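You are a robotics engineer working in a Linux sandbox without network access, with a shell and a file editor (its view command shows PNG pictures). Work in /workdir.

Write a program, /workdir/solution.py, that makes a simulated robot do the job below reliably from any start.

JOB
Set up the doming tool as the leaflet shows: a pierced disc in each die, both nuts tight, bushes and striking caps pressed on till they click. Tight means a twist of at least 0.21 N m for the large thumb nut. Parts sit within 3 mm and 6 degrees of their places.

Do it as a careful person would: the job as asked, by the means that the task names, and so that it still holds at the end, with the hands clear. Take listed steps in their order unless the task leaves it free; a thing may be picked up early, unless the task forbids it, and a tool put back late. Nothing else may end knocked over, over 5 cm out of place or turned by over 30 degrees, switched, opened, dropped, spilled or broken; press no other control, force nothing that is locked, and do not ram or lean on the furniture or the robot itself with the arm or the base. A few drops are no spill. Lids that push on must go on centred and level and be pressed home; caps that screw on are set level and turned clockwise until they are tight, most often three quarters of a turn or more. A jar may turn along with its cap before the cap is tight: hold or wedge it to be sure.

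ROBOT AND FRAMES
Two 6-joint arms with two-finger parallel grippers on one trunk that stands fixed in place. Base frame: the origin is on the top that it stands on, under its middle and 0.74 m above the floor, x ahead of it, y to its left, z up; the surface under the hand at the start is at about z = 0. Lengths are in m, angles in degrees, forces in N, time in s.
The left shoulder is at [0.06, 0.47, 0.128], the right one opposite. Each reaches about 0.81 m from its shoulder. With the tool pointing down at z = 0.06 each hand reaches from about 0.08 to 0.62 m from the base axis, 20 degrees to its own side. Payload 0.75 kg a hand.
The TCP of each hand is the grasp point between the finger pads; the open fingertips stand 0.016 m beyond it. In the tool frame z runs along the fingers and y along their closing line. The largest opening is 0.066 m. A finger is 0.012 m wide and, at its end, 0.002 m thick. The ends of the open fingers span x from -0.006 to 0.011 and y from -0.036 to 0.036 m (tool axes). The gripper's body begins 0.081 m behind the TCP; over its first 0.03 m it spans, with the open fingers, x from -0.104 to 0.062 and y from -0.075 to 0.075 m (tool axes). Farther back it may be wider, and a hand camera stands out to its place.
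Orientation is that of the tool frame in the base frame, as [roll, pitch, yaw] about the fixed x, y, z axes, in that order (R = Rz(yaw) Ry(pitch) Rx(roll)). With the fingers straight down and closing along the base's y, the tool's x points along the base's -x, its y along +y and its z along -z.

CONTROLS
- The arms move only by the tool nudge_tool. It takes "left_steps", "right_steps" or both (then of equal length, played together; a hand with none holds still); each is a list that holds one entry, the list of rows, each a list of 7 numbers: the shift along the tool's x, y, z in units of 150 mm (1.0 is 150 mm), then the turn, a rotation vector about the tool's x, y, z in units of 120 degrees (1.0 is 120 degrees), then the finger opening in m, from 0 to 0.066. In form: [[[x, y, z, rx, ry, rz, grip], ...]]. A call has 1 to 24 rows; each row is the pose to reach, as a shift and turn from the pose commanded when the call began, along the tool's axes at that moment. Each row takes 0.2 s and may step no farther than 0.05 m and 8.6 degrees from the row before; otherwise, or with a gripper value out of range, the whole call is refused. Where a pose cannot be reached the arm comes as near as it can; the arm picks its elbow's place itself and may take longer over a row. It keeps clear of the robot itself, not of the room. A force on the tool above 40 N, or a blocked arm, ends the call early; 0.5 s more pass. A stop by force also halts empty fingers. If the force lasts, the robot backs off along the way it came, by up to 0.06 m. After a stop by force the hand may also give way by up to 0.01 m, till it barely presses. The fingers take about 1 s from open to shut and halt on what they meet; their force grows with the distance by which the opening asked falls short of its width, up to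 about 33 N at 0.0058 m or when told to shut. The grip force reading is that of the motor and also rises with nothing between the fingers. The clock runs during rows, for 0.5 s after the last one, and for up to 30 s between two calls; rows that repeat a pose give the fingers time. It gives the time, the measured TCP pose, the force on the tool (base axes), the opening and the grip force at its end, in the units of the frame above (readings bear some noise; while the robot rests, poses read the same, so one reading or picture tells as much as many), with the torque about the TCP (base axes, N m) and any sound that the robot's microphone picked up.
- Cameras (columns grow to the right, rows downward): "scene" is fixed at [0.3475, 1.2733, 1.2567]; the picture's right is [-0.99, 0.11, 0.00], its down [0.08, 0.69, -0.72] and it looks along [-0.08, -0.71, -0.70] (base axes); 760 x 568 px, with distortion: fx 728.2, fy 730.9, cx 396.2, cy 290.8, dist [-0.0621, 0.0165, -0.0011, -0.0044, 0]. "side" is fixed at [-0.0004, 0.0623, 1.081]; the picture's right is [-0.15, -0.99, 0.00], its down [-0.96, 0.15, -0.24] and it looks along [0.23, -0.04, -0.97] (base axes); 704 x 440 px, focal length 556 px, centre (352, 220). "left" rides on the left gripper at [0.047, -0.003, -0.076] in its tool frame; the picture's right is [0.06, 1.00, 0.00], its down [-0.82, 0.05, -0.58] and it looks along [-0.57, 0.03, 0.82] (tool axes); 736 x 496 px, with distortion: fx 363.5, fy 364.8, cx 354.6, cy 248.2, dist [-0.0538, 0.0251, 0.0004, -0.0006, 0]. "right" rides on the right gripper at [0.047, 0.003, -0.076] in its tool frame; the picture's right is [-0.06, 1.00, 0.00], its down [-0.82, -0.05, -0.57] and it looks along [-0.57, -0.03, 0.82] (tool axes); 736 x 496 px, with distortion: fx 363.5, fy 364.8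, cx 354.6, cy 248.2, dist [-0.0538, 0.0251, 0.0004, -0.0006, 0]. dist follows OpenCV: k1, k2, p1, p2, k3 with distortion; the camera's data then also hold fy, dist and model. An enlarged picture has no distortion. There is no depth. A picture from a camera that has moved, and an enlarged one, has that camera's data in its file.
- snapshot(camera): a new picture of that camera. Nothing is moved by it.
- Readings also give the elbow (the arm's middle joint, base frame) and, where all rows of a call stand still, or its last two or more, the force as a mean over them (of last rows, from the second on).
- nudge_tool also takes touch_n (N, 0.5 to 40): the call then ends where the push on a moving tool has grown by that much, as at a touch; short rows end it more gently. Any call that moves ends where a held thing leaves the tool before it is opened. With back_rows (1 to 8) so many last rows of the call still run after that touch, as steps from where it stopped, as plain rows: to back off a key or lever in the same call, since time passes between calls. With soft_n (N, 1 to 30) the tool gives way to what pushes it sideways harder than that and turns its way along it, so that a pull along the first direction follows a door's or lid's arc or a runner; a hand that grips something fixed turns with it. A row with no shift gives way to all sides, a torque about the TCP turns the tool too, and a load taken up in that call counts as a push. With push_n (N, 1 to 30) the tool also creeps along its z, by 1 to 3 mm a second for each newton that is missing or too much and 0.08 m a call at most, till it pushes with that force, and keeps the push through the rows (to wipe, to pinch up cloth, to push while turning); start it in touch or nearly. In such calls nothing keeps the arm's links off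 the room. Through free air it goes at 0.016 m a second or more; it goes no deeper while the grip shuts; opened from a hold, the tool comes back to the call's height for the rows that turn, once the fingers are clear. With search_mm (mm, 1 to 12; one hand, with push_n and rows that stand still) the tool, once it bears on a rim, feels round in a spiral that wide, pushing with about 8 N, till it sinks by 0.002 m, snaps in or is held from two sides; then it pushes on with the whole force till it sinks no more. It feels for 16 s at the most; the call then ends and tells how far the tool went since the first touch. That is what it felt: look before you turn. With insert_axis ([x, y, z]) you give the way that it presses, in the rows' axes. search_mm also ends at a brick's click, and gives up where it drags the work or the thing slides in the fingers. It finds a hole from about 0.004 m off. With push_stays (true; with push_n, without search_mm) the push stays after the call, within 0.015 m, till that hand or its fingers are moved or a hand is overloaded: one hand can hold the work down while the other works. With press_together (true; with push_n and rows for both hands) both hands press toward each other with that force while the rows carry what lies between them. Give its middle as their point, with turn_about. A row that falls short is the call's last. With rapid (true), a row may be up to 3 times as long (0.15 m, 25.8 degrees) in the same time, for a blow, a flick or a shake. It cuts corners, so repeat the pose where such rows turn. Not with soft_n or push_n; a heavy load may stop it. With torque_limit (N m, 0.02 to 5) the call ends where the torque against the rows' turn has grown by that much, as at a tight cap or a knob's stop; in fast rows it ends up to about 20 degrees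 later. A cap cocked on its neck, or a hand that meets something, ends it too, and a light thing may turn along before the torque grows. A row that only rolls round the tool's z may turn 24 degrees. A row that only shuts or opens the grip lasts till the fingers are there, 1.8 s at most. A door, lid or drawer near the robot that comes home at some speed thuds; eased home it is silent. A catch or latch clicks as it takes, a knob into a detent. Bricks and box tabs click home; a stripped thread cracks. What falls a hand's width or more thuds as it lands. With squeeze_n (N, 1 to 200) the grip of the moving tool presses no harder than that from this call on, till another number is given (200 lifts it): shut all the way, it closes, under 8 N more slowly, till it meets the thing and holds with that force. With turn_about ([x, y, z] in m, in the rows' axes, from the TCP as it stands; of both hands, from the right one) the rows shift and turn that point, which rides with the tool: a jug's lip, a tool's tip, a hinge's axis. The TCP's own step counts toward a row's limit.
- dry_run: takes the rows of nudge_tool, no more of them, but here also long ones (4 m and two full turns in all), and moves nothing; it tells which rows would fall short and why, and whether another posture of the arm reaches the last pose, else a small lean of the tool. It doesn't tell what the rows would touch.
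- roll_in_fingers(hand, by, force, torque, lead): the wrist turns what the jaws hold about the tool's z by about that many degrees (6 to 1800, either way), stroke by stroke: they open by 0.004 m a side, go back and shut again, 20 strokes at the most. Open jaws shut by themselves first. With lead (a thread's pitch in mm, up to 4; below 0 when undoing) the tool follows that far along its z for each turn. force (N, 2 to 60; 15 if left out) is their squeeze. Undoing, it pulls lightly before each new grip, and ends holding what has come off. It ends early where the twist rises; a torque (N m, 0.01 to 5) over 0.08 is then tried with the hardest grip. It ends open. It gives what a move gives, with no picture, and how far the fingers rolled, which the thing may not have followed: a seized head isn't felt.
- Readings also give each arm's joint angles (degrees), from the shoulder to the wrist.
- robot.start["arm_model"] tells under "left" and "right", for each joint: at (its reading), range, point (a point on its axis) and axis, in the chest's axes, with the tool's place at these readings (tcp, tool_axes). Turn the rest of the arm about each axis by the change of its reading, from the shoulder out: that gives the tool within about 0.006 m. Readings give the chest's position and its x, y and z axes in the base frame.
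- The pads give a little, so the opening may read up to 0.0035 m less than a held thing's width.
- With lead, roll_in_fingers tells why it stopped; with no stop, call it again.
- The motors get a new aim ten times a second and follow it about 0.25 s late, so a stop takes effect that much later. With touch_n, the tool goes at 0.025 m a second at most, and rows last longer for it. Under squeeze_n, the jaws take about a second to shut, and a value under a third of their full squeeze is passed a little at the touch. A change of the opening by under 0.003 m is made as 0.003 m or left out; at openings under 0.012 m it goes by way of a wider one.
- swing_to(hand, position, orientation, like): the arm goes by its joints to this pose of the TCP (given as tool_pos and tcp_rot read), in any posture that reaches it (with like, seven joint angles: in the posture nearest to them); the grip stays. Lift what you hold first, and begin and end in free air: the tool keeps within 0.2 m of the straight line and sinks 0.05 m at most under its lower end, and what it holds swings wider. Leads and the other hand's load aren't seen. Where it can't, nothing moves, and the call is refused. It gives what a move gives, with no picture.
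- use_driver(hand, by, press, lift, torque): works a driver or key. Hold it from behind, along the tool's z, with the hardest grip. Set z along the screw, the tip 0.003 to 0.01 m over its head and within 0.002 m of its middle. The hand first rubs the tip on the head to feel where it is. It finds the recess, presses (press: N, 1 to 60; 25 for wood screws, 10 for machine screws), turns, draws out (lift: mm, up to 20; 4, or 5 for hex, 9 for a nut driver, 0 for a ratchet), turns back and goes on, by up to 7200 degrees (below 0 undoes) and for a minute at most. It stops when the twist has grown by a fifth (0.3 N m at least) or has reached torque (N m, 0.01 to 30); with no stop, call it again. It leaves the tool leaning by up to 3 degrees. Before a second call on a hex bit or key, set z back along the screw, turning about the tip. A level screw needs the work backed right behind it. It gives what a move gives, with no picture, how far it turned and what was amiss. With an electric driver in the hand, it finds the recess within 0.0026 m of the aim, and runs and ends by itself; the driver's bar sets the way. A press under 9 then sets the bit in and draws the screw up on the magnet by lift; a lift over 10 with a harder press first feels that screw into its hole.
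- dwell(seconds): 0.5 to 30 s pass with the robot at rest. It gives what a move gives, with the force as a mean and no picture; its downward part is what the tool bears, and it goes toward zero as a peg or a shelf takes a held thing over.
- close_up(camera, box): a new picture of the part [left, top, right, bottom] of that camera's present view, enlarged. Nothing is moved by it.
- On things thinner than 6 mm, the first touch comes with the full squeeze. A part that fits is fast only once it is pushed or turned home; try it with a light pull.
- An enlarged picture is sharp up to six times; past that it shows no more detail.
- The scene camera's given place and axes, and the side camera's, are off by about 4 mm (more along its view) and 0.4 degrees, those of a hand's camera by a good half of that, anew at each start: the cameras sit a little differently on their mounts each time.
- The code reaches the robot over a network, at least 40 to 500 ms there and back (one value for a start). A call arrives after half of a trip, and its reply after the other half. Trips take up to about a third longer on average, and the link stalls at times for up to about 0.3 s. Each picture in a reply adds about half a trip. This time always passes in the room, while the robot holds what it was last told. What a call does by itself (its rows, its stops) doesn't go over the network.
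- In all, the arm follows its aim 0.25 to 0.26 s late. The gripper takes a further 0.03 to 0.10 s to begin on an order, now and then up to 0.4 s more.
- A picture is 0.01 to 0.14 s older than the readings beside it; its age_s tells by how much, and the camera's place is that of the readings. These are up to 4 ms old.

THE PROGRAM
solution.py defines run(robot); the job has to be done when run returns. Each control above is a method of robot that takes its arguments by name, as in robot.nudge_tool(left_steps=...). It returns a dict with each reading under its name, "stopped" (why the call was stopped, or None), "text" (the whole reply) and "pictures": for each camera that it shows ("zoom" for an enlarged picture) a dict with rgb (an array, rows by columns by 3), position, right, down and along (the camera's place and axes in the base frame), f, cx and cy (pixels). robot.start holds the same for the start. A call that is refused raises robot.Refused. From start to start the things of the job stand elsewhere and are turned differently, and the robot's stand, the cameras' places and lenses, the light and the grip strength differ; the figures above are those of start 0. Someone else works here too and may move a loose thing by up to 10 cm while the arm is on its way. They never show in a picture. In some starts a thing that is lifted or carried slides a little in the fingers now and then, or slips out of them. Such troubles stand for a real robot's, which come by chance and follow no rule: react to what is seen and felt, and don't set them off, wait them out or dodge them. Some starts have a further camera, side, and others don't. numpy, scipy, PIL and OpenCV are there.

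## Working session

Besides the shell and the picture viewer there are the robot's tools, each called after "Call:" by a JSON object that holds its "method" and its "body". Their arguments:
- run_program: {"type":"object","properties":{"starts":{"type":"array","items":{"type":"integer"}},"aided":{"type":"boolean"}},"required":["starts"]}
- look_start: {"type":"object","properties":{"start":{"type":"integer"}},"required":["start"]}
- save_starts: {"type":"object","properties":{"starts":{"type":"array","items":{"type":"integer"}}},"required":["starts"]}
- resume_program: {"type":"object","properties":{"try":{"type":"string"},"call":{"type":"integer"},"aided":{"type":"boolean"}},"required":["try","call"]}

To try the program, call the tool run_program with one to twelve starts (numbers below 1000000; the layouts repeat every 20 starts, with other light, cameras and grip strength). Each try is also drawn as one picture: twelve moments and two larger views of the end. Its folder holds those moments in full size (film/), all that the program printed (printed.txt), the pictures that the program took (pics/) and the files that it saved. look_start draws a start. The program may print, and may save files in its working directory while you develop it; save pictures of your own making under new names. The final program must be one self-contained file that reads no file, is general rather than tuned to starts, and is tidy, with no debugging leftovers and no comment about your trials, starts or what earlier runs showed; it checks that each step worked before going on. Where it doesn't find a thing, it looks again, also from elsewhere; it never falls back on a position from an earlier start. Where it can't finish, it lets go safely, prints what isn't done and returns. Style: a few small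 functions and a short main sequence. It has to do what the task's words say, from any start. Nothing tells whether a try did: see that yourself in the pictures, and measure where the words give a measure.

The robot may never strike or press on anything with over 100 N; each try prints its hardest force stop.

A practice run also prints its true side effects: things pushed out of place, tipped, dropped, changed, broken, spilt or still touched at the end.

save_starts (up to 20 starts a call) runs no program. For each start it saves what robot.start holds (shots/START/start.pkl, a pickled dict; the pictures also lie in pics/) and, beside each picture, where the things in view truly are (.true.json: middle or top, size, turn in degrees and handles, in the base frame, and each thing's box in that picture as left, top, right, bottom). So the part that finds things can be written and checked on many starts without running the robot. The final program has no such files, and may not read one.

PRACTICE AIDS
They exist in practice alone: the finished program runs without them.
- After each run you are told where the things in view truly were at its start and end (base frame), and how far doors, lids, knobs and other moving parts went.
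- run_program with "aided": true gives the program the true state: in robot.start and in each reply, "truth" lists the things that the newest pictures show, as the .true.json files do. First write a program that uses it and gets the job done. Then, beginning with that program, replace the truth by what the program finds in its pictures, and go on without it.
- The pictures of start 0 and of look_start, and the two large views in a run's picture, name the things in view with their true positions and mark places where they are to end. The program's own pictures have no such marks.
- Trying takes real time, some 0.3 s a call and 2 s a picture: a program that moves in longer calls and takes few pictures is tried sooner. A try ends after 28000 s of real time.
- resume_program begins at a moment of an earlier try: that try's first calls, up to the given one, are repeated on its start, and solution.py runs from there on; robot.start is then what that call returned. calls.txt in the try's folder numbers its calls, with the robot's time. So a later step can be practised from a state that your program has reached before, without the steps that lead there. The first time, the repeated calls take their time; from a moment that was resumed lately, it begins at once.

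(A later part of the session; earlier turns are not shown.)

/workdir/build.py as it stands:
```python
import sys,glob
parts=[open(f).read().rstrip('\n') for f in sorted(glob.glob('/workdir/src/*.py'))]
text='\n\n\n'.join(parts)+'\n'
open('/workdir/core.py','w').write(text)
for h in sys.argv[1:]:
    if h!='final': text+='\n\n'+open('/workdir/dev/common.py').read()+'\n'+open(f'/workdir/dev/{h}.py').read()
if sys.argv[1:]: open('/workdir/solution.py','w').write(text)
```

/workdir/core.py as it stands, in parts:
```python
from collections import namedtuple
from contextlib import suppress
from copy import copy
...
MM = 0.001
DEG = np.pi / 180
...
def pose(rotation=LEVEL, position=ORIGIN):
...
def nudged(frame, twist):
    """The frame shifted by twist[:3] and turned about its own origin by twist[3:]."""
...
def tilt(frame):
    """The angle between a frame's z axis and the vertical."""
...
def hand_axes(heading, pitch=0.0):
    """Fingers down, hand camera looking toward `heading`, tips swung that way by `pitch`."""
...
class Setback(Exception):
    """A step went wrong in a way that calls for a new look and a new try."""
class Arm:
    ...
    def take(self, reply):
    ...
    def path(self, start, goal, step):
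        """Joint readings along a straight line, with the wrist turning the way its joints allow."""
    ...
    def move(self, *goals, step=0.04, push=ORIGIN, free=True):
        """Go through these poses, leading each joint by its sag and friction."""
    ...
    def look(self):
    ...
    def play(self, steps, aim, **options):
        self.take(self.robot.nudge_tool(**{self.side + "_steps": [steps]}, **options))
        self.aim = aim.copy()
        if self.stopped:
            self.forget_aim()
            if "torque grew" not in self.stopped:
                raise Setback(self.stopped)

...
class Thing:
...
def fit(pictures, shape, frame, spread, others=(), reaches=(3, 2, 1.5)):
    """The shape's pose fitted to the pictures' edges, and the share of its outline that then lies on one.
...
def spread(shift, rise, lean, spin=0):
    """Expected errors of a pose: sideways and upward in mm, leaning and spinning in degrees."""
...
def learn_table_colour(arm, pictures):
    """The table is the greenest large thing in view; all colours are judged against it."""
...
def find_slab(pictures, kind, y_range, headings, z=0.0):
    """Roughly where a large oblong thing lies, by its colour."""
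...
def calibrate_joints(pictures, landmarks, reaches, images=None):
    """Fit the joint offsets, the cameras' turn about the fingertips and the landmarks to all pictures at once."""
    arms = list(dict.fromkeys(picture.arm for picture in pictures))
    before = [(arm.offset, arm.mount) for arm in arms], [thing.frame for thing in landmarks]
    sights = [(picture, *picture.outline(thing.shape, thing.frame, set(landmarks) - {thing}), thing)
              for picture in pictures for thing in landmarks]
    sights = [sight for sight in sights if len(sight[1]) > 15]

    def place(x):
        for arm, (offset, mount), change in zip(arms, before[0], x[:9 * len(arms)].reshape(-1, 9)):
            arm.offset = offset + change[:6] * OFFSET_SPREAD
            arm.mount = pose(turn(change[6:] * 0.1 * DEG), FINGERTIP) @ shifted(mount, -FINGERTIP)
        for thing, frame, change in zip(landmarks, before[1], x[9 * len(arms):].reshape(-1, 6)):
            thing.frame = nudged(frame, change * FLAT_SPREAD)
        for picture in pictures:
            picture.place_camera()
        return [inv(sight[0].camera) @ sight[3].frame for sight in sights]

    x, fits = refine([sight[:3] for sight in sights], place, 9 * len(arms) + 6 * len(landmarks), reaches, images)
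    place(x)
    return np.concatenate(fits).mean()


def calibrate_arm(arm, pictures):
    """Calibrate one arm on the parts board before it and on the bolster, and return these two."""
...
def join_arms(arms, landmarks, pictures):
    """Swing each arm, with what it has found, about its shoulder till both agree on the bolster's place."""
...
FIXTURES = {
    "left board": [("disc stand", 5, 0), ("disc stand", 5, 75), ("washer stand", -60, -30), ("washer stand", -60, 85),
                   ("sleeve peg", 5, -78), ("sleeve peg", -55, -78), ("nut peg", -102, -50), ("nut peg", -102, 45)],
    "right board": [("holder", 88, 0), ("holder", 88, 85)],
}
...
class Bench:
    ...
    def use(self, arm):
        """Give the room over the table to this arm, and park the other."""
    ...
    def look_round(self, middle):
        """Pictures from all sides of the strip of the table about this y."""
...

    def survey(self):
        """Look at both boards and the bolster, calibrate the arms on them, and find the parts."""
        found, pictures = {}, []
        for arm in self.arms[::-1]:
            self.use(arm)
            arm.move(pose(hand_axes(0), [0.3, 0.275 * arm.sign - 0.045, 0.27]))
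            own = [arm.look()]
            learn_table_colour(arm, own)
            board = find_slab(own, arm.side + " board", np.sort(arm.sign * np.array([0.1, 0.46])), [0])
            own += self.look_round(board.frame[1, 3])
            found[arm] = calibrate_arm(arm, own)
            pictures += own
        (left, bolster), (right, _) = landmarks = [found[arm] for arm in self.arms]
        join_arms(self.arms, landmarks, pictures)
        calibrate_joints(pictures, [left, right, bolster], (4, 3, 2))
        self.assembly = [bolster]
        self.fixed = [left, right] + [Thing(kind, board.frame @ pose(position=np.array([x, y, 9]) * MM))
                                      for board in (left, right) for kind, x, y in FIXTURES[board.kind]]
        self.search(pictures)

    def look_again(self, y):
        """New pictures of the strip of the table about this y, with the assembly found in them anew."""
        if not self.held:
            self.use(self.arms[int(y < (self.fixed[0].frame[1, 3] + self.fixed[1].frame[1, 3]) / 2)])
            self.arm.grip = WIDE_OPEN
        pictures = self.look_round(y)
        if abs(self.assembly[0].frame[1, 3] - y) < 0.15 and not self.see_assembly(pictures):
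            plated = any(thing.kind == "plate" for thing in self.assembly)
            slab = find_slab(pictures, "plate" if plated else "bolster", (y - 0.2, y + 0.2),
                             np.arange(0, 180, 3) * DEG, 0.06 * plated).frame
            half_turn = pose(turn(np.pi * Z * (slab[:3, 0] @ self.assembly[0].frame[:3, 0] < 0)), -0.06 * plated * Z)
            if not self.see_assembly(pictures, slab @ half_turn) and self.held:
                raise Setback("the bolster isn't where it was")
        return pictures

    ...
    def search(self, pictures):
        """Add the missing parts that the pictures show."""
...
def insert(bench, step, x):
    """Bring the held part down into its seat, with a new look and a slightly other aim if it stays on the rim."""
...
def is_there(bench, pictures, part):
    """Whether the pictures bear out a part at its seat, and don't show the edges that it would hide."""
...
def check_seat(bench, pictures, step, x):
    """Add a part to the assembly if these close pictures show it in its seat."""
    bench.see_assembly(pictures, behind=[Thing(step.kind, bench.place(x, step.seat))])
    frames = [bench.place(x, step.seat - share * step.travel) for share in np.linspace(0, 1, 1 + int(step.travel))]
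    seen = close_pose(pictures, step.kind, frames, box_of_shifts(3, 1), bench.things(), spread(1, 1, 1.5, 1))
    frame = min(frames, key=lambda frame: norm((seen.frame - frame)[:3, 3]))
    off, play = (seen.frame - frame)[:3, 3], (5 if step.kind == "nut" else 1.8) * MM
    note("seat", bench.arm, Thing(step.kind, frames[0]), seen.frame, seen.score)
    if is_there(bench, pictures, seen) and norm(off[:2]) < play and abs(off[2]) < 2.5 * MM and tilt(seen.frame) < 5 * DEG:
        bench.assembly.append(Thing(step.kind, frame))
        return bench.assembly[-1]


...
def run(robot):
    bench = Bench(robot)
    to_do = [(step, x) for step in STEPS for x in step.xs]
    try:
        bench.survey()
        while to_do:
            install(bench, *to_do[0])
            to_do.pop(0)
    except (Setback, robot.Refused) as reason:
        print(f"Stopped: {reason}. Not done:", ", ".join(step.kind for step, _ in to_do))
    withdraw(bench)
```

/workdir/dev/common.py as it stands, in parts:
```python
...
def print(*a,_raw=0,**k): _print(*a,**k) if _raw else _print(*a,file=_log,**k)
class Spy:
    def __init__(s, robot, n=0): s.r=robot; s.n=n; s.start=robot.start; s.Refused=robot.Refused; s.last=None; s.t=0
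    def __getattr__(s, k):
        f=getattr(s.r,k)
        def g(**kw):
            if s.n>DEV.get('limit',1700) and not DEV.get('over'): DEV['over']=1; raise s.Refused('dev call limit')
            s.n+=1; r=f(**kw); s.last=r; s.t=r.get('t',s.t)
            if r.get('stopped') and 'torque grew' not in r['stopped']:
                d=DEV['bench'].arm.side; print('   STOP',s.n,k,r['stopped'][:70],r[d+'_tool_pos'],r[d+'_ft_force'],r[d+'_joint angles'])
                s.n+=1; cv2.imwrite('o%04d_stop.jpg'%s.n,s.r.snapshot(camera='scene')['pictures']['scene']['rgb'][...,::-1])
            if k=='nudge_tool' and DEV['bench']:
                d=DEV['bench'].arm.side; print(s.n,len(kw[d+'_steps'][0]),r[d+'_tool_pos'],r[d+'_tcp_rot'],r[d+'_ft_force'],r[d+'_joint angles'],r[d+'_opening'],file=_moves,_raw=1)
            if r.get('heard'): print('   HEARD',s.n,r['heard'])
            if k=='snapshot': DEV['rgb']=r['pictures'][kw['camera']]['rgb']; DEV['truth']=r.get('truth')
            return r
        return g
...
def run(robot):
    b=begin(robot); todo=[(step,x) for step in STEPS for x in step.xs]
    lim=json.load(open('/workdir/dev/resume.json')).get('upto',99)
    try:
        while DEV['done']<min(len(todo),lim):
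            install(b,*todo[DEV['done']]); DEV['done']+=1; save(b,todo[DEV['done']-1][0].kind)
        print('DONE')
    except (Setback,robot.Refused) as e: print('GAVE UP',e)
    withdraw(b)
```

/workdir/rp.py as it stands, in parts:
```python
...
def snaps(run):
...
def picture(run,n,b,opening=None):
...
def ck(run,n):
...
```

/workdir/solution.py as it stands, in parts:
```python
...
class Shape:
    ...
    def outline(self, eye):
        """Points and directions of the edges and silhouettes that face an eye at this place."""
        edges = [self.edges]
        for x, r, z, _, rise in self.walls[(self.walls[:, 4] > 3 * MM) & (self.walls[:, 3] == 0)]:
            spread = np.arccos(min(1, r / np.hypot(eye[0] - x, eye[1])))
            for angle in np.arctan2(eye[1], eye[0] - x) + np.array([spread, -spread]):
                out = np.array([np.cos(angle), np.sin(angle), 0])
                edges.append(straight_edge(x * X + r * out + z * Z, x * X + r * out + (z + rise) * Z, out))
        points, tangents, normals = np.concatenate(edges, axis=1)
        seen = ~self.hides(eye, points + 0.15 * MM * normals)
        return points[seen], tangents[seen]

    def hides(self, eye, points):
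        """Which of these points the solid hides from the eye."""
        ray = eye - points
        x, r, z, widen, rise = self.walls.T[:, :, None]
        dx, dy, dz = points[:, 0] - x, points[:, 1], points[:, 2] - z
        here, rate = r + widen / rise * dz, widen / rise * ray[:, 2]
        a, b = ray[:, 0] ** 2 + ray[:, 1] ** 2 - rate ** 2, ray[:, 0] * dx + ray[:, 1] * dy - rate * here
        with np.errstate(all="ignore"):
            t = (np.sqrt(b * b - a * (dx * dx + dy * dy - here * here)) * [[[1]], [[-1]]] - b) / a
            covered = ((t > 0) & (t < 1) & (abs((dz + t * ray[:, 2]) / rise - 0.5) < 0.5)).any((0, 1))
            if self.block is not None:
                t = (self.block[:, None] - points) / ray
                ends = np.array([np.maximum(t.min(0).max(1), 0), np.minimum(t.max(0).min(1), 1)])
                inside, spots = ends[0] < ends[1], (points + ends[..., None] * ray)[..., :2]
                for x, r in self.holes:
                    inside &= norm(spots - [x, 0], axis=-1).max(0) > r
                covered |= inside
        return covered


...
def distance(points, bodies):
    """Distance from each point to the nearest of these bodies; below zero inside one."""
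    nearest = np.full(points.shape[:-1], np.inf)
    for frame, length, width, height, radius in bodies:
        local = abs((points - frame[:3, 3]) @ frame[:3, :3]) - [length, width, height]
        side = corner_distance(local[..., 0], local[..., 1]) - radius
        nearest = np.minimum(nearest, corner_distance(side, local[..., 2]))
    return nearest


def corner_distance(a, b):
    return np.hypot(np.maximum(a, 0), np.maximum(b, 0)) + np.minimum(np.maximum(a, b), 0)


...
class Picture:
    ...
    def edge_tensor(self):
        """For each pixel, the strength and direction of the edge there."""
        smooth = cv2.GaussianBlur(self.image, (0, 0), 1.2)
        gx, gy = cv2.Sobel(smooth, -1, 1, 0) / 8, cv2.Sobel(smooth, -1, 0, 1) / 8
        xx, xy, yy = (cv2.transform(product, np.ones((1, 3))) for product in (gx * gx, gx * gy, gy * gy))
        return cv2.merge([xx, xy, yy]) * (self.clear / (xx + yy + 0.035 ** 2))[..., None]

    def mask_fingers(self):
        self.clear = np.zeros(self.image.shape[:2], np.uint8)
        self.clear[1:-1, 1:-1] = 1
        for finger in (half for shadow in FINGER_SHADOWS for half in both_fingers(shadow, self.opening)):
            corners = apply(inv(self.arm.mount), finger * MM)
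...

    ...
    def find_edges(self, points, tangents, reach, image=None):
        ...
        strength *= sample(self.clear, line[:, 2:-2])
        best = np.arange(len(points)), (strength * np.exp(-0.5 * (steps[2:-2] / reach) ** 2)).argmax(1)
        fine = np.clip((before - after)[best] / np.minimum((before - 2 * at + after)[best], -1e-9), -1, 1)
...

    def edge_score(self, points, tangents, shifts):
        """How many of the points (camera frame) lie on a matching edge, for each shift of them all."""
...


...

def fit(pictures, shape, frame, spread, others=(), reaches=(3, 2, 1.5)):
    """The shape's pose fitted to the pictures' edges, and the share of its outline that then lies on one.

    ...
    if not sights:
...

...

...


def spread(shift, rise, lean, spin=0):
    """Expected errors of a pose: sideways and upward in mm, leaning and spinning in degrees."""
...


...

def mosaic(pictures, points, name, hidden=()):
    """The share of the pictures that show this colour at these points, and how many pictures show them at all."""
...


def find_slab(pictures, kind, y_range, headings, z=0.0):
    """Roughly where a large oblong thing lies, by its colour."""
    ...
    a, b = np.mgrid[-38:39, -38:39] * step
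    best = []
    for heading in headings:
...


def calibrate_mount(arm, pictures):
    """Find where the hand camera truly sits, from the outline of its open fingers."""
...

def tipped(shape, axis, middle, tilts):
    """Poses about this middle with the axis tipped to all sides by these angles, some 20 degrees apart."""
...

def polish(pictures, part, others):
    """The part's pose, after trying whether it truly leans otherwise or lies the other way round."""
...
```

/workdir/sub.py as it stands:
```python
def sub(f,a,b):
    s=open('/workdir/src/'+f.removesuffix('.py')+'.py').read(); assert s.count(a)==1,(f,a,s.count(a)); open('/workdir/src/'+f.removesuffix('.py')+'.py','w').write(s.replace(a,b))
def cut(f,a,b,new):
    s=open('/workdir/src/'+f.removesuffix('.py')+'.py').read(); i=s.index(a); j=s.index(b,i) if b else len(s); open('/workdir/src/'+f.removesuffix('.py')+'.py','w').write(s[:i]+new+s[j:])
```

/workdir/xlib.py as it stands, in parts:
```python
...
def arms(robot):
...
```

```bash
cd /workdir && python3 build.py && cat > t27.py <<'EOF'
from rp import *
import sys,time
def survey(run,spoil=0):
    b=ck(run,40)
    for a in b.arms: a.offset=np.zeros(6); a.mount=a.given_mount; a.opening=0.0659
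    S=sorted(snaps(run))[:14]
    P=[picture(run,n,b) for n in S]
    found={}
    for arm in b.arms[::-1]:
        own=[p for p in P if p.arm is arm]; found[arm]=calibrate_arm(arm,own)
    (left,bolster),(right,_)=L=[found[a] for a in b.arms]
    gap=(L[0][1].middle-L[1][1].middle)/MM
    join_arms(b.arms,L,P)
    if spoil: bolster.frame=nudged(bolster.frame,np.r_[0.03,0.03,0,0,0,0.5])
    v=calibrate_joints(P,[left,right,bolster],(4,3,2))
    each=[fit(P,t.shape,t.frame,spread(.1,.1,.01),[u for u in (left,right,bolster) if u is not t],(1.5,))[1] for t in (left,right,bolster)]
    return v,np.round(each,2),gap.round(0)
for run in sorted(glob.glob('runs/04[34]_*')):
    run=os.path.basename(run); t=time.time()
    print(run,survey(run), survey(run,1)[:2] if run[-1] in '25' else '',round(time.time()-t),flush=True)
EOF
timeout 550 python3 t27.py
```

```text
043_start20 (np.float64(0.7062310293664887), array([0.76, 0.63, 0.72]), array([ 7., 13.,  0.]))  2
043_start21 (np.float64(0.7049531768263146), array([0.71, 0.59, 0.74]), array([-14.,   9.,  -0.]))  2
043_start35 (np.float64(0.6963674858417996), array([0.77, 0.65, 0.69]), array([-2., -1., -1.])) (np.float64(0.3822602069292904), array([0.78, 0.65, 0.21])) 3
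043_start38 (np.float64(0.7288569124819579), array([0.72, 0.68, 0.75]), array([15.,  4.,  0.]))  2
043_start39 (np.float64(0.7396105829009653), array([0.76, 0.59, 0.78]), array([21.,  2.,  0.]))  2
043_start55 (np.float64(0.7841806857933176), array([0.85, 0.72, 0.78]), array([-3., -1., -1.])) (np.float64(0.41150873160685114), array([0.85, 0.73, 0.2 ])) 3
043_start58 (np.float64(0.724986180055404), array([0.76, 0.63, 0.74]), array([16.,  2., -0.]))  2
043_start59 (np.float64(0.7547395777217482), array([0.77, 0.64, 0.78]), array([20.,  2.,  0.]))  2
044_start42 (np.float64(0.7570806963432558), array([0.77, 0.65, 0.79]), array([ 3.,  8., -0.])) (np.float64(0.3686586179812396), array([0.76, 0.69, 0.18])) 3
044_start43 (np.float64(0.7672840929175361), array([0.82, 0.64, 0.8 ]), array([2., 5., 0.]))  2
044_start44 (np.float64(0.7930428187166145), array([0.77, 0.73, 0.82]), array([-20.,  -4.,  -0.]))  2
044_start45 (np.float64(0.7511432359500566), array([0.77, 0.73, 0.75]), array([1., 8., 0.])) (np.float64(0.3668333231389486), array([0.82, 0.73, 0.15])) 3
044_start46 (np.float64(0.7033451196161999), array([0.69, 0.59, 0.74]), array([ 5., -9.,  0.]))  2
044_start47 (np.float64(0.678000319060849), array([0.68, 0.56, 0.72]), array([ 2., 10.,  0.]))  2
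044_start48 (np.float64(0.7765856988840255), array([0.77, 0.7 , 0.81]), array([-12.,   0.,  -0.]))  2
044_start49 (np.float64(0.7998853945629852), array([0.86, 0.73, 0.8 ]), array([-13.,   1.,   0.]))  2
044_start50 (np.float64(0.7605964936499072), array([0.77, 0.69, 0.78]), array([-5.,  3., -0.]))  2
044_start51 (np.float64(0.7551444502948949), array([0.75, 0.68, 0.78]), array([ 8., -2., -0.]))  2
044_start52 (np.float64(0.7611921262778972), array([0.85, 0.72, 0.75]), array([13., -1.,  0.])) (np.float64(0.4307879398422286), array([0.86, 0.71, 0.26])) 4
044_start53 (np.float64(0.7477073944471131), array([0.72, 0.67, 0.78]), array([8., 5., 0.]))  2
```

```bash
cd /workdir && cp -r src old/src_f && cat > /tmp/ed.py <<'EOF'
import sys; sys.path.insert(0,'/workdir')
from sub import *
sub('80_handle','''    if is_there(bench, pictures, seen) and norm(off[:2]) < play and abs(off[2]) < 2.5 * MM and tilt(seen.frame) < 5 * DEG:
''','''    in_place = norm(off[:2]) < play and abs(off[2]) < 2.5 * MM and tilt(seen.frame) < 5 * DEG
    if in_place and is_there(bench, pictures, seen):
''')
cut('70_bench','    def survey(self):','    def look_again','''    def survey(self):
        """Find the boards and the bolster, from other places if need be, and then the parts."""
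        for aside in 0, 0.04, -0.04:
            with suppress(Setback):
                return self.search(self.find_landmarks(aside))
        raise Setback("the boards and the bolster weren't found")

    def find_landmarks(self, aside):
        """Look at both boards and the bolster, and calibrate the arms on them. Returns the pictures."""
        found, pictures = {}, []
        for arm in self.arms[::-1]:
            arm.offset, arm.mount = np.zeros(6), arm.given_mount
            self.use(arm)
            arm.move(pose(hand_axes(0), [0.3, 0.275 * arm.sign - 0.045 + aside, 0.27]))
            own = [arm.look()]
            learn_table_colour(arm, own)
            board = find_slab(own, arm.side + " board", np.sort(arm.sign * np.array([0.1, 0.46])), [0])
            own += self.look_round(board.frame[1, 3] + aside)
            found[arm] = calibrate_arm(arm, own)
            pictures += own
        (left, bolster), (right, _) = landmarks = [found[arm] for arm in self.arms]
        join_arms(self.arms, landmarks, pictures)
        if calibrate_joints(pictures, [left, right, bolster], (4, 3, 2)) < 0.52:
            raise Setback("the pictures don't agree")
        self.assembly = [bolster]
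        self.fixed = [left, right] + [Thing(kind, board.frame @ pose(position=np.array([x, y, 9]) * MM))
                                      for board in (left, right) for kind, x, y in FIXTURES[board.kind]]
        return pictures

''')
sub('50_calibrate','''    sights = [sight for sight in sights if len(sight[1]) > 15]

''','''    sights = [sight for sight in sights if len(sight[1]) > 15]
    if not sights:
        raise Setback("no landmark is in view")

''')
sub('50_calibrate','''    """Fit the joint offsets, the cameras' turn about the fingertips and the landmarks to all pictures at once."""
''','''    """Fit the joint offsets, the cameras' turn about the fingertips and the landmarks to all pictures at once.

    Returns the share of the landmarks' outlines that then lies on edges."""
''')
sub('20_arm','''        self.take(self.robot.nudge_tool(**{self.side + "_steps": [steps]}, **options))
''','''        try:
            self.take(self.robot.nudge_tool(**{self.side + "_steps": [steps]}, **options))
        except self.robot.Refused as refusal:
            raise Setback(refusal) from refusal
''')
sub('90_main','except (Setback, robot.Refused) as reason','except Setback as reason')
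sub('10_geometry','from collections import namedtuple\n','''"""Sets up the doming tool as its leaflet shows.

The arms are calibrated on the parts boards and the bolster, as their hand cameras see them. Each part is found by its
colour and outline, gripped, lined up by sight, lowered into its seat and checked there. Nuts are turned till they
resist; bushes and caps are pressed till they click.
"""
from collections import namedtuple
''')
EOF
python3 /tmp/ed.py && cat > build.py <<'EOF'
import sys,glob,re
parts=[open(f).read().rstrip('\n') for f in sorted(glob.glob('/workdir/src/*.py'))]
text='\n\n\n'.join(parts)+'\n'
open('/workdir/core.py','w').write(text)
for h in sys.argv[1:]:
    if h!='final': text+='\n\n'+open('/workdir/dev/common.py').read()+'\n'+open(f'/workdir/dev/{h}.py').read()
    else: text=re.sub(r'(?m)^ *note\(.*\n','',text)
if sys.argv[1:]: open('/workdir/solution.py','w').write(text)
EOF
sed -i "s/raise s.Refused('dev call limit')/raise Limit('dev call limit')/; s/^class Spy:/class Limit(Exception): pass\nclass Spy:/; s/except (Setback,robot.Refused) as e/except (Setback,Limit) as e/" dev/common.py
python3 build.py final && python3 -c "import ast;ast.parse(open('solution.py').read())" && awk 'length>120{print FILENAME": "FNR}' solution.py; grep -n "note\b" solution.py; python3 -m pyflakes solution.py 2>&1 | head; wc solution.py; python3 -c "import solution"
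```

```text
python3.13: No module named pyflakes
 1733 11153 87017 solution.py
```

```bash
cd /workdir && cat > lint.py <<'EOF'
import ast,collections
src=open('solution.py').read(); T=ast.parse(src)
loads=collections.Counter(n.id for n in ast.walk(T) if isinstance(n,ast.Name) and isinstance(n.ctx,ast.Load))
attrs=collections.Counter(n.attr for n in ast.walk(T) if isinstance(n,ast.Attribute) and isinstance(n.ctx,ast.Load))
for n in T.body:
    names=[]
    if isinstance(n,(ast.FunctionDef,ast.ClassDef)): names=[n.name]
    elif isinstance(n,ast.Assign): names=[m.id for t in n.targets for m in ast.walk(t) if isinstance(m,ast.Name) and isinstance(m.ctx,ast.Store)]
    elif isinstance(n,(ast.Import,ast.ImportFrom)): names=[a.asname or a.name for a in n.names]
    for m in names:
        if not loads[m] and m!='run': print('unused global',m)
    if isinstance(n,ast.ClassDef):
        for f in n.body:
            if isinstance(f,ast.FunctionDef) and not attrs[f.name] and not f.name.startswith('__'): print('unused method',f.name)
for a in {n.attr for n in ast.walk(T) if isinstance(n,ast.Attribute) and isinstance(n.ctx,ast.Store)}:
    if not attrs[a]: print('unused attr',a)
G={m.id for n in T.body if isinstance(n,ast.Assign) for t in n.targets for m in ast.walk(t) if isinstance(m,ast.Name)}|{n.name for n in T.body if isinstance(n,(ast.FunctionDef,ast.ClassDef))}|{a.asname or a.name for n in T.body if isinstance(n,(ast.Import,ast.ImportFrom)) for a in n.names}
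for f in ast.walk(T):
    if isinstance(f,ast.FunctionDef):
        st={n.id for n in ast.walk(f) if isinstance(n,ast.Name) and isinstance(n.ctx,ast.Store)}|{a.arg for a in f.args.args}
        ld={n.id for n in ast.walk(f) if isinstance(n,ast.Name) and isinstance(n.ctx,ast.Load)}
        for m in st-ld-{'_','self'}: print('unused local',f.name,m)
        for m in st&G: print('shadows',f.name,m)
        if f.end_lineno-f.lineno>24: print('long',f.name,f.end_lineno-f.lineno+1)
EOF
python3 lint.py
```

```text
shadows distance nearest
shadows fit spread
shadows mosaic hidden
shadows find_slab best
shadows tipped tilt
long __init__ 28
shadows outline spread
shadows edge_tensor product
shadows find_edges best
```

```bash
cd /workdir && cat > /tmp/ed.py <<'EOF'
import sys,re; sys.path.insert(0,'/workdir')
def ren(f,start,end,a,b):
    p=f'/workdir/src/{f}.py'; s=open(p).read(); i=s.index(start); j=s.index(end,i+5)
    open(p,'w').write(s[:i]+re.sub(r'\b'+a+r'\b',b,s[i:j])+s[j:])
ren('30_shapes','    nearest = np.full','def corner_distance','nearest','least')
ren('40_vision','def fit(','def spread','spread','doubt')
ren('50_calibrate','def mosaic(','def find_slab','hidden','known')
ren('50_calibrate','    best = []','def calibrate_mount','best','finds')
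ren('60_find','def tipped(','def polish','tilt','lean')
ren('60_find','def tipped(','def polish','tilts','leans')
ren('30_shapes','            spread = np.arccos','    def hides','spread','aside')
ren('40_vision','        xx, xy, yy = (cv2','    def mask_fingers','product','bands')
ren('40_vision','        best = np.arange','    def edge_score','best','peak')
EOF
python3 /tmp/ed.py && python3 build.py final && python3 lint.py; awk 'length>120{print FILENAME": "FNR}' solution.py; diff -r old/src_f src | grep '^[<>]' | grep -E "least|doubt|known|finds|lean|aside|bands|peak" | head -50
```

```text
long __init__ 28
>             aside = np.arccos(min(1, r / np.hypot(eye[0] - x, eye[1])))
>             for angle in np.arctan2(eye[1], eye[0] - x) + np.array([aside, -aside]):
>     least = np.full(points.shape[:-1], np.inf)
>         least = np.minimum(least, corner_distance(side, local[..., 2]))
>     return least
>         xx, xy, yy = (cv2.transform(bands, np.ones((1, 3))) for bands in (gx * gx, gx * gy, gy * gy))
>         peak = np.arange(len(points)), (strength * np.exp(-0.5 * (steps[2:-2] / reach) ** 2)).argmax(1)
>         fine = np.clip((before - after)[peak] / np.minimum((before - 2 * at + after)[peak], -1e-9), -1, 1)
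>         return pixels + (steps[2:-2][peak[1]] + fine / 4)[:, None] * normal, normal, strength[peak]
> def fit(pictures, shape, frame, doubt, others=(), reaches=(3, 2, 1.5)):
>     doubt: 6 x n, the twists about the shape's middle by which the pose may be off."""
>         return nudged(centred, doubt @ x) @ pose(position=-shape.middle)
>     x, fits = refine(sights, lambda x: [view @ placed(x) for view in views], doubt.shape[1], reaches)
> def mosaic(pictures, points, name, known=()):
>         clear = sample(picture.without(known), pixels)
>     finds = []
>         finds.append((score[spot], heading, *grid[30:-30, 40:-40][spot][:2]))
>     _, heading, x, y = max(finds)
> def tipped(shape, axis, middle, leans):
>     return [with_axis(shape, base @ turn(around * Z) @ turn(lean * DEG * Y) @ Z, middle) for lean in leans
>             for around in np.linspace(0, 2 * np.pi, round(1 + 18 * np.sin(lean * DEG)), endpoint=False)]
>         for aside in 0, 0.04, -0.04:
>                 return self.search(self.find_landmarks(aside))
>     def find_landmarks(self, aside):
>             arm.move(pose(hand_axes(0), [0.3, 0.275 * arm.sign - 0.045 + aside, 0.27]))
>             own += self.look_round(board.frame[1, 3] + aside)
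```

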